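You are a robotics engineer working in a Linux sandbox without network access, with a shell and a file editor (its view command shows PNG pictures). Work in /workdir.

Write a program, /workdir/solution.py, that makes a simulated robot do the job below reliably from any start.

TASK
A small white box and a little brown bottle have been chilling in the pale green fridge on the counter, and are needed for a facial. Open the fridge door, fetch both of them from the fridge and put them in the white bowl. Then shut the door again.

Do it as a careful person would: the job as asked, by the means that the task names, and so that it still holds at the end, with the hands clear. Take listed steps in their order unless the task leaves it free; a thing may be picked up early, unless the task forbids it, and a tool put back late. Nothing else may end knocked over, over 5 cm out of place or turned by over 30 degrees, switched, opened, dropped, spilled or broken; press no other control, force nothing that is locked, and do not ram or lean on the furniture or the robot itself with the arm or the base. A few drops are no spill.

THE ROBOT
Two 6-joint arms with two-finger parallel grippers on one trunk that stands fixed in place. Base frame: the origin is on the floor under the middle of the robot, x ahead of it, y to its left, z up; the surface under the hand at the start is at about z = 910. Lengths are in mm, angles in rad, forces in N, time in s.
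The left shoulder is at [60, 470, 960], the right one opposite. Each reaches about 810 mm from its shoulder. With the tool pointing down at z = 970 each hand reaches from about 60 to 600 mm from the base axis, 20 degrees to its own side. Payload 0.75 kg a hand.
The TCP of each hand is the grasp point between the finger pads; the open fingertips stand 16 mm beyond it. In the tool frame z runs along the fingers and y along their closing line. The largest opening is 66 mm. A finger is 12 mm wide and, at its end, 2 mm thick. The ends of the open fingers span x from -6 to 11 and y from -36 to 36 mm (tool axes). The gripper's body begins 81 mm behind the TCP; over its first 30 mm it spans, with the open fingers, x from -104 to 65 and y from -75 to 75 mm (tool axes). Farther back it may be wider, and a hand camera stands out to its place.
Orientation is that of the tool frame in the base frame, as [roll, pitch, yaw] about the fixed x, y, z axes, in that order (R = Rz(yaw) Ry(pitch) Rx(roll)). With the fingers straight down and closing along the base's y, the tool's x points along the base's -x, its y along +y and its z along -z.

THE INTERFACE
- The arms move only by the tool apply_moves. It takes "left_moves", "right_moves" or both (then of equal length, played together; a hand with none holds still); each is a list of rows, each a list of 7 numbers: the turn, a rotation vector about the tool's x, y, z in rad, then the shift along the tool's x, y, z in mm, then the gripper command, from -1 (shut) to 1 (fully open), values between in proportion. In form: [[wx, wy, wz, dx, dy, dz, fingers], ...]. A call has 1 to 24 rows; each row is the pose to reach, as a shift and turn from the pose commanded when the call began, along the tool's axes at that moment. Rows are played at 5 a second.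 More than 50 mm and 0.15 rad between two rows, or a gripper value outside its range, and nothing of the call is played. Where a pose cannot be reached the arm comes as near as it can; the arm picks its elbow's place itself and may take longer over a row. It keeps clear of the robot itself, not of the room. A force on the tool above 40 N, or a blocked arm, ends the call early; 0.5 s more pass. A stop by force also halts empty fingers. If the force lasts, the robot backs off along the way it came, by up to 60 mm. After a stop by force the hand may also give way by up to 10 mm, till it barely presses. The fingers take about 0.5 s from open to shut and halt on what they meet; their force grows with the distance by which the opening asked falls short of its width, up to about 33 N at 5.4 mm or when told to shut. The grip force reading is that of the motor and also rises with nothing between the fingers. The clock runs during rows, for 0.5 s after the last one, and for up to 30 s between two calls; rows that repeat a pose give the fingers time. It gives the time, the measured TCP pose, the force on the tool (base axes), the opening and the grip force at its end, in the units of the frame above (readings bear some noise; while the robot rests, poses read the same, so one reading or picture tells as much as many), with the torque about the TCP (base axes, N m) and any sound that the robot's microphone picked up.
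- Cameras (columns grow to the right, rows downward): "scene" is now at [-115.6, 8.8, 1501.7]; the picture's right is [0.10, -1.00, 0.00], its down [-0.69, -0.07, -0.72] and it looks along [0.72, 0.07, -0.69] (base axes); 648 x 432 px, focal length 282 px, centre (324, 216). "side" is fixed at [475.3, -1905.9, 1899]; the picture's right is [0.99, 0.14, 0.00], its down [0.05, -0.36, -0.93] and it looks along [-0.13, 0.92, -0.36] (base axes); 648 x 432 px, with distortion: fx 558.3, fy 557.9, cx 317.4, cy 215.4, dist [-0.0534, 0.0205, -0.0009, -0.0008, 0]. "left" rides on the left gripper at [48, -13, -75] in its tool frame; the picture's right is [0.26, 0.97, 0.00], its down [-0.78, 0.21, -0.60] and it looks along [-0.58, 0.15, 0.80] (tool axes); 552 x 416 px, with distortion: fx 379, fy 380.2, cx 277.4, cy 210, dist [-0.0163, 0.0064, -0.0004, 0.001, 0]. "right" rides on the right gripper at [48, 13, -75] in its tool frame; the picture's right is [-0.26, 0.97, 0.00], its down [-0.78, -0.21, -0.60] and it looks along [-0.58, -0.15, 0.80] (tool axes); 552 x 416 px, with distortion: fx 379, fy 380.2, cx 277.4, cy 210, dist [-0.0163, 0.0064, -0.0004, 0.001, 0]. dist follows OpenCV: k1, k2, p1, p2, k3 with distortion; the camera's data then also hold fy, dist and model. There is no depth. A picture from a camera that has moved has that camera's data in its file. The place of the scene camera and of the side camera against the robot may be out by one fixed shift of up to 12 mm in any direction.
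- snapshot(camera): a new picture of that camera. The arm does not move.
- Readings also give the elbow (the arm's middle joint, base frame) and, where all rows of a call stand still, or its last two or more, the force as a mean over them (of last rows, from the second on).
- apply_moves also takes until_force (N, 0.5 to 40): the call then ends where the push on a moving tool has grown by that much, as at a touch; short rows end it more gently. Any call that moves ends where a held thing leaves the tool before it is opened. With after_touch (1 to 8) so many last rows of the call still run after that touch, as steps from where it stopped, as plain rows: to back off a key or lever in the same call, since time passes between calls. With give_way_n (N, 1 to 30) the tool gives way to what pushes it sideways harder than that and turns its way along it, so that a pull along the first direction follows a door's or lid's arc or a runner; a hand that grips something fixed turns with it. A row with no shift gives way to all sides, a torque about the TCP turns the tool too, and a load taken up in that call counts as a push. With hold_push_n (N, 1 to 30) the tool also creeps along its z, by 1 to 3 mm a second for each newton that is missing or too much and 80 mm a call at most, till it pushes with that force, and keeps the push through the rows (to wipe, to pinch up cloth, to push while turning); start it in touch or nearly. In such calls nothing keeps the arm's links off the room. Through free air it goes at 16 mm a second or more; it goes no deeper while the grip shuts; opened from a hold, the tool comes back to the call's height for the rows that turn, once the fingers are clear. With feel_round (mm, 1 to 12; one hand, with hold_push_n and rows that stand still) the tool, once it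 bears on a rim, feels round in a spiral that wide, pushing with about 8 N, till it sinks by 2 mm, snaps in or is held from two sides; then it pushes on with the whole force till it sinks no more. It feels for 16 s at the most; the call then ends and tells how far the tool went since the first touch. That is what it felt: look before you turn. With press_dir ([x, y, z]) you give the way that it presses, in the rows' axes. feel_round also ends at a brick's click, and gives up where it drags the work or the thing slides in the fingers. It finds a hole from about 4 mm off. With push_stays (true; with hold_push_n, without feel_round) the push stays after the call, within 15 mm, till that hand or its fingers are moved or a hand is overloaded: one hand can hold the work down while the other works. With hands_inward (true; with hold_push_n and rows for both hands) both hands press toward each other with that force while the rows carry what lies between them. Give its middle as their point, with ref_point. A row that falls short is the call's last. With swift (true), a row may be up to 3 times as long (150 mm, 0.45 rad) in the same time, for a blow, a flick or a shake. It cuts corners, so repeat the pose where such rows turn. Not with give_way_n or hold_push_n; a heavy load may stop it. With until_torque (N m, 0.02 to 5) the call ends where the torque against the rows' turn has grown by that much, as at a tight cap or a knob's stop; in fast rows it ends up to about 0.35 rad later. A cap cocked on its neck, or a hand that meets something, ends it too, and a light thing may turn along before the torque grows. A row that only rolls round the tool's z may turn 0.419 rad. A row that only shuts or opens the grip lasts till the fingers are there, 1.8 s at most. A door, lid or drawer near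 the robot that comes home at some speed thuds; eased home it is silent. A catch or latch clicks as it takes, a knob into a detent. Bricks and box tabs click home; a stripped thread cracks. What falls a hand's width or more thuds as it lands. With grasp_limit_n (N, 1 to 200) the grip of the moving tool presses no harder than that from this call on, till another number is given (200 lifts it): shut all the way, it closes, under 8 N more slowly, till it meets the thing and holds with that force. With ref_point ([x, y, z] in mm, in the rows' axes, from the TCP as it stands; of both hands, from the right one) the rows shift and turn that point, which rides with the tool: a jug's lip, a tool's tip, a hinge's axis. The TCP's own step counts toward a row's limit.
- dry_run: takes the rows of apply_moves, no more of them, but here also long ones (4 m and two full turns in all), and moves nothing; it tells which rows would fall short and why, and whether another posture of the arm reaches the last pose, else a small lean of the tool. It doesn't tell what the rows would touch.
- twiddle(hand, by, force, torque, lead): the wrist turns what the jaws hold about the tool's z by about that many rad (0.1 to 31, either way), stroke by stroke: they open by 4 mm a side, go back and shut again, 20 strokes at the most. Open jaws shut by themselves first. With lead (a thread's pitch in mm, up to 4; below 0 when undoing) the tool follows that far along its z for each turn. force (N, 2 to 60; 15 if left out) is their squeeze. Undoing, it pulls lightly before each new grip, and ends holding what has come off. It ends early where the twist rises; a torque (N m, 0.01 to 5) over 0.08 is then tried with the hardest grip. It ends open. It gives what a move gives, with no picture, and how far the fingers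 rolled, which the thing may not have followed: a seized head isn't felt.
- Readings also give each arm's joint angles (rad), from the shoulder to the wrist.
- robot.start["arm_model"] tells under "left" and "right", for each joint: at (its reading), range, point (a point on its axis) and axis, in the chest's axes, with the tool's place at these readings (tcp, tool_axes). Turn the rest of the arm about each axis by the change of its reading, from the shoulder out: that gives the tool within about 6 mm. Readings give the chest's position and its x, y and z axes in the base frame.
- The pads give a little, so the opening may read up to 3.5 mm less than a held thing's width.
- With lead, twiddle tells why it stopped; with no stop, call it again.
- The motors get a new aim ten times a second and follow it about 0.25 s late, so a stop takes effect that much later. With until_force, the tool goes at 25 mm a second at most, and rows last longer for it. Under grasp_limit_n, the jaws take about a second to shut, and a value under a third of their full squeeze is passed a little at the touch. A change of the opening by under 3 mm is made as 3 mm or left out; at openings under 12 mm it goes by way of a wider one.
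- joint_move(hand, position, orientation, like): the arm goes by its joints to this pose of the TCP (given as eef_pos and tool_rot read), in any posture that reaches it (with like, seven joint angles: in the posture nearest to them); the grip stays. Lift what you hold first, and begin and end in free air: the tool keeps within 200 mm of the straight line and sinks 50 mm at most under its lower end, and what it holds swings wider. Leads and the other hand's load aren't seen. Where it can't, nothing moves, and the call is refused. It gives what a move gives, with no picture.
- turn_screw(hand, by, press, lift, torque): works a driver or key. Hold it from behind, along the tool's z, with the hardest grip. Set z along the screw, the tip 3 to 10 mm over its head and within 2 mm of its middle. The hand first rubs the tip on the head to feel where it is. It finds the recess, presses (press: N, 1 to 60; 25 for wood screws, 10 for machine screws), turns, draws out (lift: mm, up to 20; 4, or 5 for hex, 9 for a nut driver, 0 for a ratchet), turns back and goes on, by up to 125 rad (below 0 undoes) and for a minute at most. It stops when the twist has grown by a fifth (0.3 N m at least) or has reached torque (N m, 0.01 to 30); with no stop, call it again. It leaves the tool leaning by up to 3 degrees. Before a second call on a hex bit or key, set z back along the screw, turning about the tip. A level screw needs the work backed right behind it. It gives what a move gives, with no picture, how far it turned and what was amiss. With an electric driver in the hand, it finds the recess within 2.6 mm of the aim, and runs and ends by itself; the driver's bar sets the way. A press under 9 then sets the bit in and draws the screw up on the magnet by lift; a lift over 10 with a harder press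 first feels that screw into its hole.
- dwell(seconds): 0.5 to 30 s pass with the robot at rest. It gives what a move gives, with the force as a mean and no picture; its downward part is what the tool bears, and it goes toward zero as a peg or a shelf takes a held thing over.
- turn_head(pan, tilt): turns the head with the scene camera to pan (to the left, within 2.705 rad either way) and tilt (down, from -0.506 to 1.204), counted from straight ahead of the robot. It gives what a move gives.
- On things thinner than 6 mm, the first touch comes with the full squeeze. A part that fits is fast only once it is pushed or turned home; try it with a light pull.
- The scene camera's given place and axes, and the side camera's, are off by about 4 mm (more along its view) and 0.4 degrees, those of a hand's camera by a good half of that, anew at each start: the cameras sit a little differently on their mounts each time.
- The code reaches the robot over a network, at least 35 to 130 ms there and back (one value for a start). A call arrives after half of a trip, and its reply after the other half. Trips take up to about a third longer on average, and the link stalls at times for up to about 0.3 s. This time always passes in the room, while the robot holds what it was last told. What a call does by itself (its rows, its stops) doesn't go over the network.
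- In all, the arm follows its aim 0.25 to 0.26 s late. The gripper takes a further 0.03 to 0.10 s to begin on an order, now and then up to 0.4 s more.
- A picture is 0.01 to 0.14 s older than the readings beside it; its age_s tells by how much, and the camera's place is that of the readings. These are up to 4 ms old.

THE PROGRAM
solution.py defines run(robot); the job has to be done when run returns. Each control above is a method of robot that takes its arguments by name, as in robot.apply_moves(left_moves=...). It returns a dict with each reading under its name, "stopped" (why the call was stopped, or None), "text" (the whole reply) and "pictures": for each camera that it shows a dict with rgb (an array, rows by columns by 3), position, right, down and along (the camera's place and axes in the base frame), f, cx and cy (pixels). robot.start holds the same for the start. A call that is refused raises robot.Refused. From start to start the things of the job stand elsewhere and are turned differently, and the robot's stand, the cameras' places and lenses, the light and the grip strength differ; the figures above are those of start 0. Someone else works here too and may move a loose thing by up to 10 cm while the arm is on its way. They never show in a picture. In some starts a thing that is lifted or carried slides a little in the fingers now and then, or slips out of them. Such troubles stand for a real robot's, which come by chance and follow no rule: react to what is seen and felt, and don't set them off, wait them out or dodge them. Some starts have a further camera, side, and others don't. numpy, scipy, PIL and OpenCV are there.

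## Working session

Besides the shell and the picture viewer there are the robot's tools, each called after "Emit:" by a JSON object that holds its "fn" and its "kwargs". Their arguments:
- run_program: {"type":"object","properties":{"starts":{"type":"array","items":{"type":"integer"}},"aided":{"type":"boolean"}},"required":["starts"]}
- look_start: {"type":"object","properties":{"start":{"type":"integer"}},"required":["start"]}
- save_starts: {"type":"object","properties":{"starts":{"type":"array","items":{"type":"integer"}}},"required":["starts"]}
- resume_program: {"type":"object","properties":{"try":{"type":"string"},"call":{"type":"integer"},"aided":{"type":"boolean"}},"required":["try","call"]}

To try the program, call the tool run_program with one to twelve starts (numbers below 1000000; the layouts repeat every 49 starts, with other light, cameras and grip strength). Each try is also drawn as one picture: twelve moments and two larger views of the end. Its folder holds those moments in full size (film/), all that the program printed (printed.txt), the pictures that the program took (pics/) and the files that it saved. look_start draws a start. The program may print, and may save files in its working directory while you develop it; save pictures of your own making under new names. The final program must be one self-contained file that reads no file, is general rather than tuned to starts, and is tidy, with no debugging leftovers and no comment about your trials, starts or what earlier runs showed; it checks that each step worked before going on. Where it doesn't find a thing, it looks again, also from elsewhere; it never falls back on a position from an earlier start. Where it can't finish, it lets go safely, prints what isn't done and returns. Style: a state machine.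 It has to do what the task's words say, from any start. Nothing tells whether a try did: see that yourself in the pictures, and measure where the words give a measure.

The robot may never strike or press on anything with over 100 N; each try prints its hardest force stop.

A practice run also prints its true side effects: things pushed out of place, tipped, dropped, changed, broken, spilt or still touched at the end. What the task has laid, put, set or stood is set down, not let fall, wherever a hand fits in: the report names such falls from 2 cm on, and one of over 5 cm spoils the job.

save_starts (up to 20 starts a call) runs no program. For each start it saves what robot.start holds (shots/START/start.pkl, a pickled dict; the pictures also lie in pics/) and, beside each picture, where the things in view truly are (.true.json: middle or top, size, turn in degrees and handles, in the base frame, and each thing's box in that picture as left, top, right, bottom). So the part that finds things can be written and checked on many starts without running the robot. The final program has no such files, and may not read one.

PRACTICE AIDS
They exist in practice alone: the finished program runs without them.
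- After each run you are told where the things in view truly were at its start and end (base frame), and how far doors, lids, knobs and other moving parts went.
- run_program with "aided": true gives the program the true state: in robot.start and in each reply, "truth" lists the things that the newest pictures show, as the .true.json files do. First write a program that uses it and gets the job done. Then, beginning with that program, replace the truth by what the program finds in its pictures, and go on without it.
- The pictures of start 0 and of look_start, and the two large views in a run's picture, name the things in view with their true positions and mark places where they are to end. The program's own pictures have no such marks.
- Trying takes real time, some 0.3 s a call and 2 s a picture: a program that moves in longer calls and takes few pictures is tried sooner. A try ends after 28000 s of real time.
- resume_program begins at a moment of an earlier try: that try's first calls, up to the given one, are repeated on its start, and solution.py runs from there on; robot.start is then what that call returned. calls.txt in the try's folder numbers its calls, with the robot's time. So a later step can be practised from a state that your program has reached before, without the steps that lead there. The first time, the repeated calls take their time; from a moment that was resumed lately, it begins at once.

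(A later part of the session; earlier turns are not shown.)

```bash
cd /workdir && sed -n 330,630p src/d_job.py
```

```text
            poses.append(Pose(item.pose.pos, spin(180) @ item.pose.rot))
        leans = np.r_[np.arange(7.5, 35, 2.5), np.arange(35, 76, 5)]
        ways = [(pose, around, lean) for pose in poses for around in range(-180, 180, 5) for lean in leans]
        return max(((merit(*way), *way) for way in ways), key=lambda plan: plan[0])

    def over_bowl(self, lean):
        """The hand's axes over the bowl, and the level way in which its fingers point."""
        heading = bearing(self.bowl.pos - self.left.shoulder) + 25
        return tool(heading, lean, 180), spin(heading)[:, 0]

    def sight_bowl(self, lean):
        """Look into the bowl with the empty hand, and learn where the bowl is in that hand's readings."""
        arm = self.left
        rot, ahead = self.over_bowl(lean)
        shift = arm.shift if self.bowl_shift is None else self.bowl_shift
        for back, up in ((45, 150), (70, 190)):
            arm.move(self.bowl.pos + shift - ahead * back + UP * up, rot, step=40, opening=WIDE, rest=1)
            view = arm.look()
            rim = self.bowl.moved(shift + UP * BOWL_HEIGHT)
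            seen, share = find_near(view, [('pale', BOWL[0][1] - UP * BOWL_HEIGHT)], rim, 45, twist=(2, 2, 0.1))
            log('   sight_bowl', seen.pos - rim.pos + shift, 'q%.2f' % share)
            if share > 0.6:
                self.bowl_shift = seen.pos - rim.pos + shift
                return view
        raise Trouble("the hand's camera doesn't show the bowl")

    def carry(self, poses, step):
        """Like following the poses, but on after a slide in the fingers."""
        arm = self.left
        for pose in poses:
            for _ in range(3):
                arrived = arm.try_follow([pose], step=step)
                if not self.item.is_held(arm.width):
                    raise Trouble(f'the {self.item.name} slipped out of the fingers')
                if arrived:
                    break
            else:
                raise Trouble(f'the left arm was stopped: {arm.stopped}')

    def held_foot(self, lean):
        """Where the held item's foot is from the hand."""
        arm, item = self.left, self.item
        rot = arm.rot @ tool(0, lean, 180).T
        guess = Pose(arm.pos - arm.rot[:, 2] * item.depth - rot[:, 2] * item.grip_height, rot @ spin(-self.plan[2] if item.inside else 0))
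        turns = [turn(arm.rot[:, 1], a) @ spin(b) for a in span(20, 10) for b in item.headings()]
        seen, share = find_near(arm.look(False), item.model(True, False), guess, 21, turns, (3, 3, 8))
        foot = (seen if share > 0.45 else guess).at(-UP * item.half_height) - arm.pos
        log('   held', seen.pos - guess.pos, Rotation.from_matrix(seen.rot @ guess.rot.T).as_rotvec() * 57.3, 'foot', foot, 'q%.2f' % share)
        return arm.goal_rot @ arm.rot.T @ foot

    def withdraw(self):
        """Back the left hand out the way it came, and up."""
        arm = self.left
        if arm.pos[2] < WAITING[0][2] - 40:
            back = arm.goal - arm.goal_rot[:, 2] * 90
            if np.hypot(*arm.wrist(back, arm.goal_rot)[:2]) < 170:
                back = arm.goal
            arm.try_follow([(back + UP * 15, arm.goal_rot), (flat(back) + UP * max(back[2] + 15, COUNTER + 230), arm.goal_rot)])
        if np.linalg.norm(arm.pos - WAITING[0]) > 150:
            arm.try_follow([((arm.goal + WAITING[0] * 2) / 3, arm.goal_rot)], step=45)
        arm.travel(*WAITING)

    # -- states

    def survey(self):
        self.park(self.left)
        self.park(self.right)
        self.robot.turn_head(pan=HEAD_POSES[0][0], tilt=HEAD_POSES[0][1])
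        for view in self.overviews():
            rough, _, _ = find_on_counter(view, SHUT_FRIDGE, Pose(vec(670, -50, COUNTER)), 260, 0)
            fridge, share, score = find_on_counter(view, SHUT_FRIDGE, rough, 28, 20)
            log('   fridge', fridge.pos, round(fridge.yaw, 1), 'q%.2f s%.2f' % (share, score))
            if share > 0.35 and self.see_bowl(view, 300):
                self.fridge = fridge
                return 'clear_way'
        raise Trouble("I can't see the fridge and the bowl")

    def clear_way(self):
        """Draw the bowl aside with a finger, no farther than the door needs."""
        arm, moved = self.left, False
        for _ in range(3):
            away = flat(self.bowl.pos - self.fridge.at(HINGE))
            lack = DOOR_SWEEP + BOWL_RADIUS + 6 - np.linalg.norm(away)
            log('   lack %.1f' % lack)
            if lack < 4 or self.fridge.local(self.bowl.pos)[0] > HINGE[0] + 20:
                break
            away, moved = unit(away), True
            rot = tool(bearing(away) - 90, 85)
            self.park(arm)
            arm.move(self.bowl.pos + arm.shift + away * 45 + UP * 170, rot, step=45, opening=WIDE, rest=1)
            rim = self.bowl.moved(arm.shift + UP * BOWL_HEIGHT)
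            seen, share = find_near(arm.look(), [('pale', BOWL[0][1] - UP * BOWL_HEIGHT)], rim, 45, twist=(2, 2, 0.1))
            log('   rim', seen.pos - rim.pos, 'q%.2f' % share)
            if share < 0.6:
                raise Trouble("the hand's camera doesn't show the bowl")
            arm.move(seen.pos + away * 42 + UP * 40, opening=0, rest=1)
            arm.move(seen.pos + away * 42, rest=1)
            arm.settle()
            arm.move(seen.pos + away * (60 + lack), step=6, rest=1)
            arm.follow([(arm.goal - away * 15, rot), (arm.goal - away * 15 + UP * 120, rot)], step=25)
            self.park(arm)
            if not any(self.see_bowl(view) for view in self.overviews()):
                raise Trouble("I can't see the bowl")
        return 'shut_door' if self.before else 'open_door'

    def open_door(self):
        arm = self.door_hand(self.angle)
        if self.angle < 3:
            helper = self.right if arm is self.left else self.left
            if self.catch_is_stiff:
                self.hold_fridge(helper)
            self.take_handle(arm)
            free = self.unlatch(arm)
            if self.catch_is_stiff:
                self.release_fridge(helper)
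            if not free:
                self.catch_is_stiff = True
                self.swing(arm, 0)
                raise Trouble('the door sticks')
        if arm is self.left:
            self.take_handle(arm)
            self.swing(arm, HANDOVER)
            self.leave_handle()
            self.see_door()
        self.take_handle(self.right)
        self.swing(self.right, DOOR_OPEN)
        self.right.grip(26)
        return 'find_item'

    def find_item(self):
        wanted = [item for item in self.items if not item.in_bowl and self.tries[item.name] < 5]
        self.withdraw()
        view = self.overview()
        if not self.see_bowl(view):
            raise Trouble("I can't see the bowl")
        if not self.see_cabinet(view):
            raise Trouble("I can't see into the fridge")
        self.before = self.before or view
        if not wanted:
            return 'clear_way'
        for item in wanted:
            item.pose = None
            self.see_in_fridge(view, item)
        item = self.item = wanted[0]
        self.tries[item.name] += 1
        if not item.pose:
            changes = view.copy()
            changes.hide_unchanged(self.before)
            if not self.see_anywhere(changes, item):
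                return 'check_bowl'
        return 'pick'

    def pick(self):
        arm, item = self.left, self.item
        self.plan = merit, item.pose, around, lean = self.plan_grip(item)
        pos, rot = item.grip_pose(item.pose, around, lean)
        log('   plan', item.name, 'merit %.1f' % merit, around, lean, 'room %.0f' % self.room(pos, rot, item), 'stretch %.0f' % arm.stretch(pos + arm.shift, rot))
        if merit < -10:
            raise Trouble(f'the hand has no room to take the {item.name}')
        if self.bowl_shift is None:
            self.sight_bowl(lean)
            arm.shift = self.bowl_shift
        if np.abs(arm.joints(pos + arm.shift, rot) - arm.angles)[6] > 1.2:
            self.withdraw()
            arm.travel(WAITING[0] + vec(60, -60, -40), rot)
        guess, found = item.pose.moved(arm.shift), False
        pos, rot = item.grip_pose(guess, around, lean)
        arm.follow([(pos - rot[:, 2] * 130 + UP * 30, rot), (pos - rot[:, 2] * 100, rot)], step=45, opening=WIDE, rest=1)
        model = item.model(item.inside, item.lying)
        for reach, back, opening in ((45, 55, WIDE), (15, 25, item.opening), (10, 0, item.opening)):
            arm.settle()
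            turns = [spin(a) for a in span(24, 8)] if item.lying and not found else [LEVEL]
            seen, share = find_near(arm.look(), model, guess, reach, turns, (4, 4, 10 if item.lying or item.hull is CARTON else 0.1))
            log('   item', seen.pos - item.pose.pos, Rotation.from_matrix(seen.rot @ item.pose.rot.T).as_rotvec() * 57.3, 'q%.2f' % share)
            if share < 0.4:
                raise Trouble(f"the {item.name} isn't where it was")
            guess, found = seen, True
            if item.lying:
                rot = spin(bearing(seen.rot[:, 2]) - bearing(item.pose.rot[:, 2])) @ item.grip_pose(item.pose, around, lean)[1]
            pos = item.grip_pose(seen, around, lean)[0]
            arm.move(pos - rot[:, 2] * back, rot, step=20, opening=opening, rest=1)
        if not item.lying:
            arm.settle()
            arm.shift = guess.pos - item.pose.pos
        arm.grip(0, grasp_limit_n=item.squeeze)
        if not item.is_held(arm.width):
            raise Trouble(f'the fingers missed the {item.name}')
        out = -flat(rot[:, 2])
        self.carry([(pos + UP * 24 + out * 3, rot), (pos + UP * 28 + out * 55, rot), (pos + UP * 60 + out * 100, rot)], 15)
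        if item.lying:
            self.withdraw()
        return 'place'

    def place(self):
        arm, item, lean = self.left, self.item, self.plan[3]
        first = not any(other.in_bowl for other in self.items)
        height = item.half_height + item.grip_height + (85 if first else 120)
        for back in (120, 170, 120):
            rot, ahead = self.over_bowl(lean)
            standoff = self.bowl.pos + self.bowl_shift - unit(flat(self.bowl.pos - arm.shoulder)) * back + UP * height
            self.carry([(flat(arm.goal) + UP * standoff[2], arm.goal_rot), (standoff, rot)], 35)
            if self.see_bowl(self.overview()):
                break
        else:
            raise Trouble("I can't see the bowl")
        rot, ahead = self.over_bowl(lean)
        spot = self.bowl.pos + ahead * (19 if first else -17) + UP * BOWL_FLOOR
        foot = rot @ arm.goal_rot.T @ self.held_foot(lean)
        target = spot + self.bowl_shift - foot
        self.carry([(flat(target - ahead * 12) + UP * arm.goal[2], rot)], 25)
        self.see_bowl(self.overview())
        self.carry([(target - ahead * 3 + UP * 22, rot)], 15)
        arm.settle()
        self.carry([(target - UP * 2, rot)], 6)
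        arm.grip(arm.width + 16)
        arm.move(arm.goal - rot[:, 2] * 35 + UP * 25, step=15)
        item.pose, item.inside = Pose(spot + UP * item.half_height), False
        return 'check_bowl'

    def check_bowl(self):
        item = self.item
        view = self.sight_bowl(min(self.plan[3], 30) if self.plan else 20)
        view.hidden[:] = 0
        view.hide(self.bowl.moved(self.bowl_shift).at(BOWL[0][1]), 0)
        inner, view.hidden = view.hidden > 0, np.zeros_like(view.hidden)
        view.hide_fingers(self.left.pos, self.left.rot, self.left.width)
        marks = (inner & (view.hidden == 0) & (view.maps[item.colour] > 0.6)).sum()
        log('   marks', item.name, marks)
        item.in_bowl = marks > 120
        if not item.in_bowl:
            raise Trouble(f"I don't see the {item.name} in the bowl")
        return 'find_item'

    def shut_door(self):
        self.park(self.left)
        if self.door_hand(self.angle) is self.right:
            self.take_handle(self.right)
            self.right.heard_click = False
            if self.door_hand(0) is self.left:
                self.swing(self.right, HANDOVER)
                self.leave_handle()
                self.see_door()
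        arm = self.door_hand(0)
        self.take_handle(arm)
        arm.heard_click = False
        self.swing(arm, min(self.angle, 6))
        self.press_home(arm)
        self.leave_handle()
        self.see_door()
        log('   shut? click', arm.heard_click, 'angle %.1f' % self.angle)
        self.door_is_shut = self.angle < (5 if arm.heard_click else 1.5)
        if not self.door_is_shut:
            raise Trouble('the door is still ajar')
        return 'finish'

    def regain_door(self):
        self.leave_handle()
        self.park(self.left)
        self.park(self.right)
        self.see_door()
        return 'clear_way'

    def finish(self):
        undone = [f'the {item.name} is not in the bowl' for item in self.items if not item.in_bowl]
        if not self.door_is_shut:
            undone.append('the door may not be shut')
        print('Not done: ' + '; '.join(undone) if undone else 'Both are in the bowl and the door is shut.')
        return None

    def after_trouble(self, state):
        """The state to go on with after this one has failed."""
        if state in ('find_item', 'pick', 'place', 'check_bowl'):
            self.tries['fetch'] += 1
            if self.tries['fetch'] > 10:
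                return 'shut_door'
            if state == 'place' and self.item.is_held(self.left.width):
                return 'place'
            self.left.grip(self.item.opening if self.item else WIDE)
            return 'find_item'
        self.tries[state] += 1
        if self.tries[state] > 3 or state == 'survey':
            return 'finish'
        return 'regain_door'


def run(robot):
    job = Job(robot)
    state = 'survey'
    while state:
        log('== ' + state)
        try:
            state = getattr(job, state)()
        except (Trouble, robot.Refused) as trouble:
            print(f'{state}: {trouble}')
            log('!! %s: %s' % (state, trouble))
            state = job.after_trouble(state)
```

```bash
cd /workdir && ls; cat sh.py tv.py x1.py; cat t15.py; ls runs 2>/dev/null | tail -20
```

```text
cam.py
e1.py
e2.py
e3.py
e4.py
kin.py
lg.py
lib0.py
lib1.py
m.png
m2.png
mk.sh
mont.py
pics
runs
sh.py
shots
solution.py
src
src_014
start0
summ.py
t1.py
t10.py
t11.py
t12.py
t13.py
t14.py
t15.py
t2.py
t3.py
t4.py
t5.py
t6.py
t7.py
t8.py
t9.py
tv.py
vis.py
x1.py
import sys,re
run=sys.argv[1];lo=int(sys.argv[2]) if len(sys.argv)>2 else 0;hi=int(sys.argv[3]) if len(sys.argv)>3 else 9999;full=len(sys.argv)>4
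n=0;last={}
for l in open('runs/'+run+'/log.txt'):
    l=l.rstrip();m=re.match(r'(\d+) ',l)
    if m: n=int(m.group(1))
    if 'SNAP' in l:
        a,b=re.match(r'(.*SNAP \w+) ?(.*)',l).groups();out=[]
        for x in b.split('|'):
            x=x.strip()
            if x and last.get(x.split()[0])!=x: out.append(x);last[x.split()[0]]=x
        l=a+' '+' | '.join(out)
    elif m and not full:
        if 'settle' in l and 'STOP' not in l: continue
        l=re.sub(r' lead \[[^\]]*\]','',l);l=re.sub(r' q \[[^\]]*\]','',l);l=re.sub(r' gf [\d.]+','',l)
    l=re.sub(r'^(\d+) \S*?(\w+) ',r'\1 \2 ',l)
    if lo<=n<=hi: print(re.sub(r' +',' ',l).replace('[ ','[')[:260])
exec(open('src/a_head.py').read()+open('src/b_vision.py').read())
import copy,pickle,glob,json,time,sys
from mont import mont
from lg import load,bgr
np.set_printoptions(precision=1,suppress=True,linewidth=220)
def truth(s):
    T={}
    for f in glob.glob(f'shots/{s}/pics/*.true.json'):
        d=json.load(open(f));d=d if isinstance(d,list) else d.get('things',d)
        for x in d: T[x['name']]=x
    return T
def draw(im,v,model,pose,reach=2.5):
    P,N,T,W,S=edges(v,model,pose,reach);uv=v.project(pose.at(P));r=((uv-T)*N).sum(1)
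    for u,w,s,e in zip(uv,W,S,r):
        if s: cv2.circle(im,(int(round(u[0])),int(round(u[1]))),0 if im.shape[1]>600 else 1,(0,170,0) if w>0.4 and abs(e)<1.5 else (0,0,255),-1)
    return im

def run(robot):
    robot = Spy(robot); j = Job(robot); j.survey()
    for arm in (j.right, j.left):
        pos, rot = j.door_grip(arm, 0)
        if arm.stretch(pos, rot) > 585: continue
        h = bearing(rot[:, 2]); ahead = spin(h)[:, 0]; bar = j.handle(0).pos
        for back, pitch, dz in ((230, 36, 10), (170, 36, 10), (130, None, 5), (70, None, 5)):
            arm.move(bar - ahead * back + UP * dz, tool(h, pitch) if pitch else rot, step=40, rest=1); arm.settle(); arm.look()
        arm.move(pos - rot[:, 2] * 40 + vec(0, -45, 0), rot, opening=0, rest=1); arm.settle()
        p0 = arm.pos.copy()
        for k in range(22):
            arm.try_follow([(arm.goal + vec(4, 0, 0), rot)])
            if abs((arm.pos - arm.goal)[0]) > 7 or arm.force[0] < -27: break
        arm.try_follow([(pos - rot[:, 2] * 130, rot)]); j.park(arm)
from tv import *
import re
ims=[];lab=[]
for s in (0,15,46,17):
    for side in 'rl':
        X=[(float(m.group(1)),float(m.group(2))) for l in open(f'runs/016_start{s}/log.txt') for m in [re.match(r'\d+ \S* ?%s t\d+ at \[ *([\d.]+).*?err \[ *([-\d.]+).* w 0\.'%side,l)] if m]
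        print(s,side,X[-7:-1])
    for t,c,r in load(f'runs/016_start{s}'):
        if c!='scene':
            v=View(r['pictures'][c]);p,R,w,q=r['arms'][c];v.hide_fingers(p,R,w);D=r['TR']['door']
            h=Pose(vec(*D['handles'][0]),spin(D['now']))
            seen,qq=find_handle(v,h.moved(vec(10,0,0)),50)
            d,qd=fit(v,HANDLE[1:],seen,(20,20,20),(3,3,3))
            print('  ',c[0],seen.pos-h.pos,'dist %.0f'%np.linalg.norm(seen.pos-v.pos),Rotation.from_matrix(seen.rot@h.rot.T).as_rotvec()*57.3,round(qq,2),'door only',d.pos-h.pos,round(qd,2),'face true',h.pos[0]+28)
            if s in (0,15): ims.append(draw(bgr(r['pictures'][c]),v,HANDLE,seen));lab.append(f'{s} {c}')
mont(ims,'m.png',4,0.9,lab)
006_start8
007_start15
008_start29
009_start46
010_start15
011_start29
012_start15
013_start46
014_start0
014_start15
014_start46
014_start8
015_start0
015_start15
015_start46
015_start8
016_start0
016_start15
016_start17
016_start46
```

```bash
cd /workdir && python3 sh.py 015_start0 | head -150
```

```text
== survey
1 travel l t1 at [262.1 450.3 1203.3] err [2.1 0.3 3.3] F [7.6 0.6 13.1] w 66.0
2 travel r t4 at [260.3 -453.1 1204.5] err [0.3 -3.1 4.5] F [7.3 0.3 12.9] w 66.0
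4 overview SNAP scene door [463, -49, 1070] 0.0 | bowl [364, 211, 938] 3.0 | fridge [620, -50, 1065] -90.0
 fridge [630.5 -45.3 910. ] -0.1 q0.98 s0.65
 see_bowl [377. 219.1 910. ] q1.00 s0.70
== clear_way
 lack -60.3
== open_door
5 travel r t6 at [260.1 -453.2 1204.3] err [0.1 -3.2 4.3] F [7.4 -0.8 11.1] w 66.0
6 take_handle r t9 at [316.5 18.4 1107.1] err [-2.2 -5.1 6. ] F [-4.3 -16.6 -3.7] w 66.0
8 look SNAP right 
 handle [23.5 3.5 19.6] q0.85
9 take_handle r t12 at [390.1 45.4 1104.3] err [-0.7 0.7 2.4] F [-8.4 -19.3 -4.4] w 66.0
11 look SNAP right 
 handle [17.9 2.4 6.9] q0.60
12 take_handle r t15 at [423.8 59.3 1071.9] err [-1.1 1.3 -1.9] F [-8.7 -19. -3. ] w 38.1
14 take_handle r t17 at [431.5 78.4 1065.6] err [-15.5 12.3 0.3] F [-21.2 -24.6 -3.6] w 37.6
15 grip r t18 at [440.3 72.6 1065.5] err [-6.7 6.5 0.2] F [-18.4 -25.8 0.5] w 7.8
16 unlatch r t19 at [438.7 71.4 1065.9] err [9.5 -3.8 0.6] F [11.6 8.3 2.3] w 7.8
 advance 1.6 T 7.3
17 unlatch r t20 at [437.5 70.5 1066. ] err [15.5 -7.2 0.7] F [16.7 12.9 3.5] w 7.8
 advance 2.8 T 10.2
18 unlatch r t20 at [435.7 69.1 1066.2] err [20.8 -11.2 0.9] F [19.9 14.1 4.5] w 7.8
 advance 4.6 T 12.6
19 unlatch r t21 at [433.9 68.4 1066. ] err [26.2 -14.4 0.7] F [19.4 7.3 1.8] w 7.7
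 advance 6.4 T 14.9
20 unlatch r t22 at [429.2 68.1 1066. ] err [28.6 -17.3 0.7] F [13.9 -2.5 4.5] w 7.7
 advance 11.1 T 13.7
21 unlatch r t23 at [420.8 66.8 1065.4] err [15. -10.8 -0. ] F [8.1 10.5 6. ] w 7.8
 advance 19.5 T 3.3
22 unlatch r t24 at [415.9 66. 1065.2] err [9.5 -6. -0.3] F [6.7 13.1 6. ] w 7.8
 advance 24.4 T 1.0
23 unlatch r t25 at [411.1 65.3 1064.6] err [4. -0.8 -0.9] F [6.8 15.4 6.2] w 8.0
 advance 29.2 T 0.2
24 overview SNAP scene door [446, -44, 1070] 5.6 | fridge [617, -46, 1065] -90.0
 slid 3.5 q0.56
25 grip r t26 at [411. 65.2 1064.5] err [3.9 -0.9 -1. ] F [5. 15.1 5.1] w 8.0
26 swing r t28 at [289.7 3. 1058.4] err [-2.9 5.8 -8. ] F [3.6 18.3 1.3] w 8.2
27 swing r t30 at [221.2 -116.8 1055.3] err [-10.4 5.8 -11.1] F [-3.5 18. 0.3] w 8.0
28 swing r t32 at [228.2 -218.7 1057. ] err [-4.3 1.2 -9.4] F [5.3 10.4 -0.2] w 8.2
29 grip r t34 at [228.4 -219.6 1057. ] err [-4.1 0.3 -9.4] F [-1.3 0.4 -0.3] w 26.2
== find_item
30 withdraw l t36 at [271.3 351.1 1204. ] err [-2. 1.1 4. ] F [-5. 5.8 -14.3] w 66.0
31 travel l t38 at [280.4 297.5 1199.3] err [7.1 -52.5 -0.7] F [2.2 -9.1 9.5] w 66.0
32 overview SNAP scene door [337, -191, 1070] 83.0 | fridge [625, -57, 1065] -84.0 | bottle [501, -24, 1005] 96.0 | box [508, -89, 1010] 96.0
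 see_bowl [377. 219.2 910. ] q1.00 s0.70
 see_cabinet [633.2 -53.2 910. ] 4.9 q0.70 s0.37
 see_in_fridge bottle [513.8 -18.3 1004.5] s0.16
 see_in_fridge box [519.7 -87. 1010.5] s0.34
== check_bowl
33 sight_bowl l t40 at [333.7 229.9 1064. ] err [0.5 0.3 4. ] F [-1.9 -2.9 6.9] w 66.0
34 look SNAP left 
 sight_bowl [-17.6 -16.2 9.1] q1.00
 marks bottle 0
!! check_bowl: I don't see the bottle in the bowl
35 grip l t42 at [334. 230.3 1063.5] err [0.8 0.7 3.5] F [-2.6 -0.2 4.8] w 46.1
== find_item
36 withdraw l t43 at [249.5 247.5 1133.8] err [-1.4 -1.6 -6.2] F [2.9 -0.5 -9.4] w 46.1
37 travel l t44 at [279.6 294.8 1194.7] err [-0.4 -5.2 -5.3] F [1. -0.7 -8.6] w 46.1
38 overview SNAP scene 
 see_bowl [377. 219.2 910. ] q1.00 s0.70
 see_cabinet [634.1 -52.6 910. ] 5.0 q0.62 s0.39
 see_in_fridge bottle [514.8 -20.9 1004.5] s0.16
 see_in_fridge box [520.6 -86.6 1010.5] s0.35
 see_anywhere bottle False False 491 [404. 532. 956.5] [0. 0. 1.] s0.03
 see_anywhere bottle False True 385 [716. 524. 924.5] [-0.3 1. 0. ] s0.05
== check_bowl
39 sight_bowl l t46 at [313.1 212.9 1072.5] err [-2.5 -0.5 3.4] F [-2.7 -2.5 7.2] w 66.0
40 look SNAP left 
 sight_bowl [-16.6 -17.6 11.8] q1.00
 marks bottle 0
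!! check_bowl: I don't see the bottle in the bowl
41 grip l t48 at [313.5 213.4 1072. ] err [-2.1 -0. 2.9] F [-2.1 0. 4.1] w 46.1
== find_item
42 withdraw l t49 at [234.2 231.7 1132.9] err [0.9 -1.2 -7.1] F [2. 0. -8.5] w 46.1
43 travel l t50 at [279.5 295. 1193.8] err [-0.5 -5. -6.2] F [1.8 0. -8.2] w 46.1
44 overview SNAP scene 
 see_bowl [377. 219.2 910. ] q1.00 s0.70
 see_cabinet [633.7 -53. 910. ] 5.0 q0.64 s0.39
 see_in_fridge bottle [514.5 -21.1 1004.5] s0.17
 see_in_fridge box [520.2 -86.9 1010.5] s0.34
 see_anywhere bottle False False 467 [400. 528. 956.5] [0. 0. 1.] s0.03
 see_anywhere bottle False True 382 [640. 472. 924.5] [0.7 0.7 0. ] s0.03
== check_bowl
45 sight_bowl l t52 at [317.2 212.4 1072.8] err [0.6 0.4 1. ] F [-2.1 -2.9 7.1] w 66.0
46 look SNAP left 
 sight_bowl [-16.3 -17.2 11.7] q1.00
 marks bottle 0
!! check_bowl: I don't see the bottle in the bowl
47 grip l t54 at [317.3 212.9 1070.2] err [0.7 0.9 -1.6] F [1.2 1. 2. ] w 46.1
== find_item
48 withdraw l t56 at [234. 231. 1133.2] err [-0.3 -0.5 -6.8] F [3.2 -0.8 -9.2] w 46.1
49 travel l t57 at [279.7 297.5 1195.2] err [-0.3 -2.5 -4.8] F [-0.3 -0.8 -8.5] w 46.1
50 overview SNAP scene 
 see_bowl [377.1 219.3 910. ] q1.00 s0.70
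 see_cabinet [634.6 -53. 910. ] 4.8 q0.62 s0.39
 see_in_fridge bottle [515.5 -20.8 1004.5] s0.16
 see_in_fridge box [521. -86.6 1010.5] s0.34
 see_anywhere bottle False False 557 [404. 532. 956.5] [0. 0. 1.] s0.05
 see_anywhere bottle False True 445 [588. 476. 924.5] [0. 1. 0.] s0.05
== check_bowl
51 sight_bowl l t58 at [316.8 213. 1075.7] err [-0.2 0.6 4. ] F [-1.5 -2.9 6.7] w 66.0
52 look SNAP left 
 sight_bowl [-16.3 -17.1 11.9] q1.00
 marks bottle 0
!! check_bowl: I don't see the bottle in the bowl
53 grip l t60 at [317. 212.9 1075.1] err [0. 0.5 3.4] F [-0.1 0. 4.1] w 46.1
== find_item
54 withdraw l t62 at [235.2 232.2 1134.5] err [0.5 0.3 -5.5] F [3.7 -1. -8.1] w 46.1
55 travel l t63 at [280.2 294.4 1194.1] err [0.2 -5.6 -5.9] F [-0.3 -1.3 -8.4] w 46.1
56 overview SNAP scene 
 see_bowl [376.9 219.3 910. ] q1.00 s0.70
 see_cabinet [633.5 -52.9 910. ] 5.0 q0.68 s0.38
 see_in_fridge bottle [514.3 -21.1 1004.5] s0.17
 see_in_fridge box [520.1 -86.9 1010.5] s0.34
 see_anywhere bottle False False 439 [400. 524. 956.5] [0. 0. 1.] s0.04
 see_anywhere bottle False True 325 [716. 520. 924.5] [-0.3 1. 0. ] s0.05
== check_bowl
57 sight_bowl l t64 at [316.6 212.2 1076.7] err [-0.2 -0.4 4.8] F [-2.2 -2.7 6.6] w 66.0
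58 look SNAP left 
 sight_bowl [-16.2 -16.8 11.7] q1.00
 marks bottle 0
!! check_bowl: I don't see the bottle in the bowl
59 grip l t66 at [317. 212.6 1076.2] err [0.2 -0. 4.3] F [-3. 0.1 3.8] w 46.1
== find_item
60 withdraw l t67 at [233.7 229.9 1132.8] err [-0.8 -2.2 -7.2] F [3.1 -0.7 -8.3] w 46.1
61 travel l t69 at [279.4 295. 1193.1] err [-0.6 -5. -6.9] F [-1.4 -0.7 -7.9] w 46.1
62 overview SNAP scene 
 see_bowl [377. 219.3 910. ] q1.00 s0.70
 see_cabinet [634. -52.6 910. ] 5.0 q0.63 s0.39
 see_in_fridge box [520.6 -86.7 1010.5] s0.34
== pick
 plan box merit 7.7 -30 15.0 room 14 stretch 575
63 pick l t72 at [434.5 -48.2 1062. ] err [-3.7 -0.3 -6.3] F [-9.2 16.5 -1.2] w 66.0
66 look SNAP left 
 item [-24.1 -15.3 8.8] [4.1 -4.5 -2.4] q0.86
67 pick l t75 at [453.3 -83.3 1065.3] err [2.5 0.7 -0.2] F [-9.2 22. -2.4] w 66.0
69 look SNAP left 
 item [-22.6 -13.4 11.4] [4.2 -4.9 -2.1] q0.84
70 pick l t78 at [477.4 -93.8 1059.3] err [-1. 0.6 -1. ] F [-13.3 23.3 -1.2] w 66.0
71 look SNAP left 
 item [-22.4 -11.6 10.5] [4.4 -4.7 -1.8] q0.86
72 pick l t79 at [499.5 -103.5 1050.2] err [-1.1 -0.6 -2.8] F [-14.4 24.7 -2.2] w 66.0
74 grip l t82 at [501.9 -103.2 1053.6] err [1.3 -0.3 0.6] F [-7.1 11.7 0. ] w 43.2
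75 carry l t83 at [500.5 -103.2 1067.8] err [2.5 -1.5 -9.2] F [-10.4 21.6 -6. ] w 42.8
76 carry l t85 at [460. -85.6 1059.7] err [7.5 -5.1 -21.3] F [13.2 -25. -0.2] w 42.7
77 carry l t86 at [420.1 -68.1 1095.7] err [7.1 -5.9 -17.3] F [10.6 -23.3 1.1] w 42.7
== place
78 carry l t87 at [418.6 -64.4 1080.3] err [5.6 -2.2 -12.4] F [8.1 -20.7 1.7] w 42.7
```

```bash
cd /workdir && ls runs/015_start0 runs/015_start0/* | head -60; cat lg.py mont.py
```

```text
runs/015_start0/calls.txt
runs/015_start0/film.png
runs/015_start0/log.pkl
runs/015_start0/log.txt
runs/015_start0/printed.txt
runs/015_start0/solution.py

runs/015_start0:
calls.txt
film
film.png
log.pkl
log.txt
pics
printed.txt
solution.py

runs/015_start0/film:
00_0s.png
01_16s.png
02_25s.png
03_38s.png
04_50s.png
05_57s.png
06_63s.png
07_74s.png
08_90s.png
09_104s.png
10_111s.png
11_122s.png

runs/015_start0/pics:
000_left.json
000_left.png
000_right.json
000_right.png
000_scene.json
000_scene.png
000_side.json
000_side.png
004_scene.json
004_scene.png
009_right.json
009_right.png
012_right.json
012_right.png
027_scene.json
027_scene.png
037_scene.json
037_scene.png
039_left.json
039_left.png
044_scene.json
044_scene.png
046_left.json
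046_left.png
051_scene.json
051_scene.png
053_left.json
053_left.png
import pickle,cv2,numpy as np,glob,sys
from mont import mont
def load(run):
    out=[]
    with open(run+'/log.pkl','rb') as f:
        while 1:
            try: x=pickle.load(f)
            except EOFError: break
            if isinstance(x,list): return x
            out.append(x)
    return out
def pic(run,tag,cam=None):
    for t,c,r in load(run):
        if t==tag and (cam is None or c==cam): return r['pictures'][c],r
    return None,None
def bgr(p): return np.ascontiguousarray(p['rgb'][...,::-1])
def sheet(runs,tags,out='m.png',scale=0.6,cols=None,crop=None):
    ims=[];lab=[]
    for t in tags:
        for r in runs:
            p,_=pic(r,*t.split(':'))
            im=bgr(p) if p else np.zeros((416,552,3),np.uint8)
            if crop: im=im[crop[1]:crop[3],crop[0]:crop[2]]
            ims.append(im);lab.append(r.split('_')[-1]+' '+t)
    mont(ims,out,cols or len(runs),scale,lab)
def toolpose(v,h):
    s=1 if h=='left' else -1
    M=np.array([[0.2547*s,0.967,0],[-0.7758,0.2043*s,-0.5970],[-0.5773,0.1521*s,0.8022]])
    R=v.R.T@M
    return v.pos-R@np.array([48.4,-12.8*s,-75.3]),R
import sys,cv2,numpy as np
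def mont(files,out,cols=3,scale=1.0,labels=None):
    ims=[]
    for i,f in enumerate(files):
        im=cv2.imread(f) if isinstance(f,str) else f
        im=cv2.resize(im,None,fx=scale,fy=scale,interpolation=cv2.INTER_AREA if scale<1 else cv2.INTER_CUBIC)
        l=labels[i] if labels else (f[-40:] if isinstance(f,str) else str(i))
        cv2.putText(im,l,(3,14),0,0.45,(0,0,255),1)
        ims.append(im)
    h=max(i.shape[0] for i in ims);w=max(i.shape[1] for i in ims)
    rows=(len(ims)+cols-1)//cols
    M=np.zeros((rows*h,cols*w,3),np.uint8)
    for k,im in enumerate(ims):
        r,c=divmod(k,cols);M[r*h:r*h+im.shape[0],c*w:c*w+im.shape[1]]=im
    cv2.imwrite(out,M)
if __name__=='__main__':
    mont(sys.argv[4:],sys.argv[1],int(sys.argv[2]),float(sys.argv[3]))
```

```bash
cd /workdir && grep -l give_way e*.py lib*.py runs/*/solution.py; grep -n give_way e*.py lib*.py | head; ls runs; for r in 014_start0 014_start15 014_start46 014_start8 015_start0 015_start15 015_start46 015_start8; do echo $r; grep -o 'fridge \[[^|]*' runs/$r/log.txt | grep -v '\.\ ' | uniq | tr '\n' ';' | cut -c1-600; echo; done
```

```text
runs/010_start15/solution.py
runs/011_start29/solution.py
004_start0
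005_start1
005_start10
005_start15
005_start19
005_start26
005_start29
006_start10
006_start15
006_start29
006_start46
006_start8
007_start15
008_start29
009_start46
010_start15
011_start29
012_start15
013_start46
014_start0
014_start15
014_start46
014_start8
015_start0
015_start15
015_start46
015_start8
016_start0
016_start15
016_start17
016_start46
014_start0
fridge [620, -50, 1065] -90.0 ;fridge [617, -47, 1065] -90.0 ;fridge [628, -61, 1065] -82.0 ;fridge [634, -65, 1065] -84.0 ;fridge [635, -65, 1065] -84.0 ;fridge [633, -68, 1065] -85.0 ;fridge [633, -66, 1065] -87.0 ;fridge [638, -62, 1065] -91.0 ;fridge [639, -62, 1065] -92.0 ;

014_start15
fridge [670, -50, 1065] -90.0 ;fridge [667, -48, 1065] -89.0 ;fridge [667, -48, 1065] -88.0 ;fridge [667, -49, 1065] -88.0 ;fridge [667, -48, 1065] -88.0 ;fridge [671, -46, 1065] -92.0 ;

014_start46
fridge [620, -50, 1065] -90.0 ;fridge [615, -48, 1065] -88.0 ;fridge [614, -47, 1065] -88.0 ;fridge [613, -47, 1065] -87.0 ;fridge [555, -22, 1065] -65.0 ;fridge [561, -52, 1065] -61.0 ;fridge [584, -83, 1065] -68.0 ;fridge [592, -96, 1065] -70.0 ;fridge [597, -100, 1065] -72.0 ;fridge [597, -99, 1065] -72.0 ;fridge [596, -99, 1065] -72.0 ;fridge [596, -99, 1065] -73.0 ;

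014_start8
fridge [720, 50, 1065] -90.0 ;

015_start0
fridge [620, -50, 1065] -90.0 ;fridge [617, -46, 1065] -90.0 ;fridge [625, -57, 1065] -84.0 ;fridge [627, -63, 1065] -83.0 ;

015_start15
fridge [670, -50, 1065] -90.0 ;fridge [666, -46, 1065] -90.0 ;fridge [675, -59, 1065] -83.0 ;fridge [682, -62, 1065] -80.0 ;

015_start46
fridge [620, -50, 1065] -90.0 ;fridge [615, -46, 1065] -87.0 ;fridge [618, -46, 1065] -86.0 ;

015_start8
fridge [720, 50, 1065] -90.0 ;fridge [719, 50, 1065] -91.0 ;
grep: warning: stray \ before white space
grep: warning: stray \ before white space
grep: warning: stray \ before white space
grep: warning: stray \ before white space
grep: warning: stray \ before white space
grep: warning: stray \ before white space
grep: warning: stray \ before white space
grep: warning: stray \ before white space
```

```bash
cd /workdir && python3 sh.py 015_start0 78 200 | cut -c1-200; python3 sh.py 015_start15 | grep -n -A40 '== place' | cut -c1-200 | head -60
```

```text
78 carry l t87 at [418.6 -64.4 1080.3] err [5.6 -2.2 -12.4] F [8.1 -20.7 1.7] w 42.7
79 carry l t90 at [268.8 274.1 1102.9] err [2.1 -2.9 10.2] F [5.8 -10.5 2.4] w 42.7
80 overview SNAP scene bottle [504, -28, 1005] 112.0 | box [271, 287, 1056] 107.0 2
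 see_bowl [377. 219.1 910. ] q1.00 s0.70
81 look SNAP left box [271, 288, 1056] 107.0 2
 held [10.9 -3.7 4.5] [-4.6 -24.9 -12.3] foot [26.3 -8. -75.1] q0.48
82 carry l t93 at [341.3 212.9 1098.3] err [0.6 3.6 5.6] F [-7.8 9. -5. ] w 42.7
83 overview SNAP scene box [344, 226, 1054] 107.0 2
 see_bowl [376.3 218.2 910. ] q1.00 s0.62
84 carry l t94 at [349.5 206.3 1037.8] err [0. -0.9 12.3] F [-0.5 -1.8 7.1] w 42.7
86 carry l t97 at [353.5 206.7 1005.2] err [1.1 0.2 3.7] F [1.3 -3. 6.3] w 39.6
87 grip l t98 at [353.6 207.2 1003.9] err [1.2 0.7 2.4] F [-0.3 -2.7 5.7] w 55.6
88 place l t100 at [321.6 212.6 1030.9] err [2.1 -1.7 -4.7] F [7.2 -11.7 -2.1] w 55.6
== check_bowl
89 sight_bowl l t101 at [317.1 214.8 1060.4] err [0.8 2.8 -11.3] F [4.3 0. -9.5] w 65.6
90 look SNAP left box [355, 217, 966] 94.0
 sight_bowl [-17.4 -17.8 11. ] q0.98
 marks box 2054
== find_item
91 withdraw l t103 at [233.4 232.4 1133.1] err [1.6 0.1 -6.9] F [4.2 -0.4 -9. ] w 65.6
92 travel l t104 at [278.1 296. 1195.9] err [-1.9 -4. -4.1] F [-0.2 0.5 -8.9] w 65.6
93 overview SNAP scene 
 see_bowl [376.8 219.2 910. ] q0.98 s0.70
 see_cabinet [639.2 -52.9 910. ] 4.6 q0.54 s0.39
== clear_way
 lack -85.5
== shut_door
94 travel l t106 at [259.2 449.6 1200. ] err [-20.8 149.6 0. ] F [-5.8 0.3 -14.1] w 65.6
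95 grip r t108 at [228.1 -219.3 1056.8] err [-4.4 0.6 -9.6] F [2.4 0.7 2.2] w 8.2
96 grip r t108 at [228.1 -219.3 1056.8] err [-4.4 0.6 -9.6] F [2.8 0.2 1.5] w 8.2
97 swing r t111 at [260.8 -137. 1056.7] err [5.1 -11.4 -9.7] F [-0.4 -15.3 -10.2] w 8.2
98 swing r t113 at [338.5 -26.4 1061.5] err [13.1 -15.5 -4.7] F [0.7 -22.9 -7. ] w 8.2
99 swing r t115 at [430.2 25.6 1067. ] err [14.1 -16.4 1.5] F [-1.4 -21.8 -2.8] w 8.3 heard: click
100 relax r t116 at [430.6 25.9 1066.7] err [0.4 0.3 1.2] F [6.1 17.8 7.1] w 8.2
101 grip r t118 at [427.1 28.5 1066.6] err [-3.1 2.9 1.1] F [-2.8 -3.5 -0.7] w 36.0
102 leave_handle r t120 at [356.1 -3.7 1109.1] err [1.7 4.6 -11.1] F [8.1 17.5 1.7] w 36.2
103 travel r t122 at [265.2 -449.1 1201.1] err [-89.2 -440.8 80.9] F [7.5 3.1 8.1] w 36.2
104 overview SNAP scene door [471, -82, 1070] 0.0 | fridge [627, -63, 1065] -83.0 | bottle [506, -36, 1005] 113.0
 see_door [481.9 -208.1 910. ] 6.0 q0.57 s0.49
 see_cabinet [633.8 -62.1 910. ] 8.2 q0.45 s0.16
 shut? click True angle -2.2
== finish
164:== place
165-87 carry l t100 at [487.2 -40. 1077.6] err [6.6 -0.8 -5.1] F [8. -14.1 0.2] w 43.7
166-88 carry l t103 at [289. 233.1 1092.9] err [4. -2.4 10.2] F [6.2 -11. 0.6] w 43.7
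167-89 overview SNAP scene bottle [552, -32, 1005] 107.0 | box [304, 226, 1056] 105.0 29
168- see_bowl [368.3 135.8 910. ] q0.98 s0.69
169-90 look SNAP left box [303, 226, 1056] 105.0 29
170- held [16.5 -3.6 -4.6] [-9.4 -24.4 1.2] foot [-6.1 3. -84.6] q0.44
171-91 carry l t106 at [376.7 145.2 1089.6] err [-1.6 2.9 6.9] F [-7.6 11.2 -2.8] w 43.7
172-92 overview SNAP scene box [391, 137, 1053] 105.0 29
173- see_bowl [368. 135. 910.] q1.00 s0.54
174-93 carry l t108 at [386.4 138.1 1043.5] err [-0.2 -0.7 18.1] F [0.2 -2.2 7.4] w 43.7
175-95 carry l t110 at [389.3 137.7 1003.8] err [-0.1 -0. 2.4] F [-0.4 -1.3 7.3] w 44.0
176-96 grip l t112 at [389.1 137.5 1003.6] err [-0.3 -0.2 2.2] F [-1.5 0.6 0.8] w 59.9
177-97 place l t113 at [362.7 151.8 1024. ] err [4.9 1.1 -10. ] F [7.6 -13. -4.6] w 59.9
178-== check_bowl
179-98 sight_bowl l t114 at [328.3 163. 1053.2] err [3.8 -0.4 -8.5] F [7.6 -12.5 -1.4] w 65.9
180-99 look SNAP left bowl [389, 134, 938] 127.0 | box [389, 128, 949] 67.0 100
181- sight_bowl [18.4 6.3 0.9] q0.98
182- marks box 3016
183-== find_item
184-100 withdraw l t116 at [245.6 197.1 1129.9] err [2.3 0.2 -10.1] F [2.9 -1.2 -9.8] w 65.9
185-101 travel l t118 at [280.5 294.4 1192.9] err [0.5 -5.6 -7.1] F [0.5 -1. -9.5] w 65.9
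186-102 overview SNAP scene 
187- see_bowl [388.2 128.9 910. ] q1.00 s0.70
188- see_cabinet [668.3 -64.5 910. ] 7.1 q0.65 s0.38
189-== clear_way
190- lack -23.5
191-== shut_door
192-103 travel l t120 at [259.1 450.2 1200. ] err [-20.9 150.2 0. ] F [-6.2 -0.4 -14.5] w 65.9
193-104 grip r t122 at [281.2 -235.2 1068.1] err [-5.6 -0.7 -8.2] F [-0.5 2.2 1.9] w 8.4
194-105 grip r t122 at [281.2 -235.2 1068.1] err [-5.6 -0.7 -8.2] F [0.8 2.2 2.3] w 8.4
195-106 swing r t125 at [307.3 -168.4 1064.1] err [0.3 -9.8 -12.2] F [-5.9 -12.3 -14.5] w 8.1
196-107 swing r t127 at [381.4 -56.2 1067.8] err [9.7 -15.3 -8.3] F [-1.4 -21.5 -10.5] w 8.1
197-108 swing r t129 at [472. -0.6 1075.2] err [11.8 -16.5 -0.2] F [-6.9 -26. -3.4] w 8.1
198-109 press_home r t130 at [479. 1.7 1075.7] err [12.9 -16.3 0.4] F [-6.4 -24.5 -2.3] w 8.1
199-110 press_home r t131 at [484.6 3.5 1076.1] err [13.6 -16.1 0.8] F [-5.3 -23.6 -1.3] w 8.1
200-111 press_home r t132 at [488.3 4.4 1076.3] err [12.5 -16.7 1. ] F [-12.2 -30.1 -3.1] w 8.1 heard: click
201-112 relax r t133 at [489.2 5.7 1075.6] err [0.9 1.3 0.3] F [3.4 11.3 7.5] w 8.1
202-113 grip r t134 at [485.9 7.8 1072.7] err [-2.4 3.4 -2.6] F [2.6 9.1 4.6] w 36.2
203-114 leave_handle r t136 at [413.5 -22.7 1115.1] err [3.4 3.6 -12.3] F [9.3 16.4 1.2] w 36.2
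204-115 travel r t138 at [264.5 -449.4 1201.9] err [-145.6 -423.1 74.5] F [8.5 3.4 10.1] w 36.2
```

```bash
cd /workdir && python3 sh.py 015_start15 70 88 full | cut -c1-260;  python3 sh.py 015_start46 | grep -A22 '== pick' | cut -c1-200 | head -60; grep -n -B3 -A10 give_way runs/011_start29/solution.py | head -70
```

```text
70 travel l t82 at [280.9 294.3 1193.7] err [0.9 -5.7 -6.3] lead [0. 0. 4.] F [-0.2 -1.4 -9. ] w 45.6 gf 0.0 q [1.28, -0.62, 0.0, 2.0, -0.96, 1.36, -1.96]
71 overview SNAP scene 
 see_bowl [368.3 136. 910. ] q1.00 s0.70
 see_cabinet [668.2 -64.5 910. ] 7.2 q0.63 s0.34
 see_in_fridge box [555.7 -99.8 1010.5] s0.32
== pick
 plan box merit -2.8 -40 12.5 room 6 stretch 590
72 pick l t85 at [477.2 -49.1 1057.4] err [-1.6 1.4 -6.9] lead [0. 0. 4.] F [-11.3 15.8 1.6] w 65.6 gf 0.1 q [1.02, 0.51, 0.0, 1.36, -1.64, 0.44, -1.39]
73 settle l t86 at [478.4 -51.6 1062.9] err [-0.4 -1.1 -1.4] lead [1.3 -1.1 9.6] F [-11.7 17. -0.8] w 65.6 gf 0.0 q [1.02, 0.52, 0.0, 1.33, -1.6, 0.43, -1.44]
74 look SNAP left 
 item [1.5 12.2 1.8] [0.1 -1.1 -0.3] q0.83
75 pick l t88 at [515.2 -62.3 1052.8] err [-1.3 -0.1 -3.7] lead [1.3 -1.1 9.6] F [-12.7 17.4 1.3] w 65.6 gf 0.1 q [0.97, 0.63, 0.0, 1.16, -1.48, 0.39, -1.58]
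76 settle l t89 at [517. -62.6 1055.5] err [0.5 -0.4 -1. ] lead [2.4 -1.1 12.5] F [-13.3 17.5 1.2] w 65.6 gf 0.2 q [0.97, 0.63, 0.0, 1.15, -1.45, 0.39, -1.6]
77 look SNAP left 
 item [1.9 11.6 2.2] [0.3 -0.7 -0.1] q0.85
78 pick l t90 at [541.4 -80.9 1047.8] err [-0.4 -2.1 -2.6] lead [2.4 -1.1 12.5] F [-14.7 18.8 0.9] w 65.6 gf 0.1 q [0.95, 0.76, 0.0, 0.94, -1.25, 0.38, -1.83]
79 settle l t91 at [543.2 -79.5 1047.7] err [1.4 -0.7 -2.7] lead [2.7 0.6 14.5] F [-9. 13.7 0.8] w 65.6 gf 0.0 q [0.95, 0.76, 0.0, 0.94, -1.24, 0.38, -1.84]
80 settle l t92 at [543.2 -79.5 1047.8] err [1.4 -0.7 -2.6] lead [1.6 1.2 16.6] F [-1.9 1.3 0.1] w 65.6 gf 0.0 q [0.95, 0.76, 0.0, 0.94, -1.24, 0.38, -1.84]
81 look SNAP left bottle [556, -28, 1006] 101.0 7
 item [2.1 11.4 2.9] [0.3 -0.5 0.5] q0.75
82 pick l t93 at [563.6 -92.2 1047.8] err [0.9 -0.1 2.2] lead [1.6 1.2 16.6] F [-14.6 23.6 0.9] w 65.6 gf 0.0 q [0.93, 0.88, 0.0, 0.71, -1.0, 0.41, -2.1]
83 grip l t96 at [564.7 -91.8 1047.6] err [2. 0.3 2. ] lead [1.6 1.2 16.6] F [2.4 -7. 2.6] w 43.7 gf 5.4 q [0.93, 0.89, 0.0, 0.71, -1.01, 0.41, -2.09]
84 carry l t97 at [563.8 -91. 1053.6] err [3.6 -0.5 -16. ] lead [1.6 1.2 16.6] F [-8.2 14.7 -3.5] w 44.8 gf 0.1 q [0.93, 0.89, 0.0, 0.67, -0.9, 0.44, -2.21]
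85 carry l t98 at [524.5 -65.9 1053.6] err [7. -2.9 -20. ] lead [1.6 1.2 16.6] F [14.2 -21.7 -2.6] w 43.7 gf 5.1 q [0.96, 0.67, 0.0, 1.08, -1.3, 0.4, -1.77]
86 carry l t99 at [488.3 -43.3 1089.2] err [7.7 -4.1 -16.4] lead [1.6 1.2 16.6] F [13.3 -20.3 -1.1] w 43.7 gf 5.3 q [0.99, 0.49, 0.0, 1.27, -1.35, 0.42, -1.72]
== place
87 carry l t100 at [487.2 -40. 1077.6] err [6.6 -0.8 -5.1] lead [1.6 1.2 16.6] F [8. -14.1 0.2] w 43.7 gf 5.2 q [1.0, 0.48, 0.0, 1.32, -1.48, 0.41, -1.57]
88 carry l t103 at [289. 233.1 1092.9] err [4. -2.4 10.2] lead [1.6 1.2 16.6] F [6.2 -11. 0.6] w 43.7 gf 5.2 q [1.28, -0.56, 0.0, 2.5, -1.58, 0.85, -1.29]
69-    q0=R.mp.copy()
70-    d=R.mR.T@V(-np.cos(0.25),np.sin(0.25),0)
71-    for k in range(3):
72:        r=robot.apply_moves(right_moves=[[0,0,0,*map(float,d*5*i),-1] for i in range(1,7)],give_way_n=3);R.note(r)
73-        st(robot,R,q0)
```

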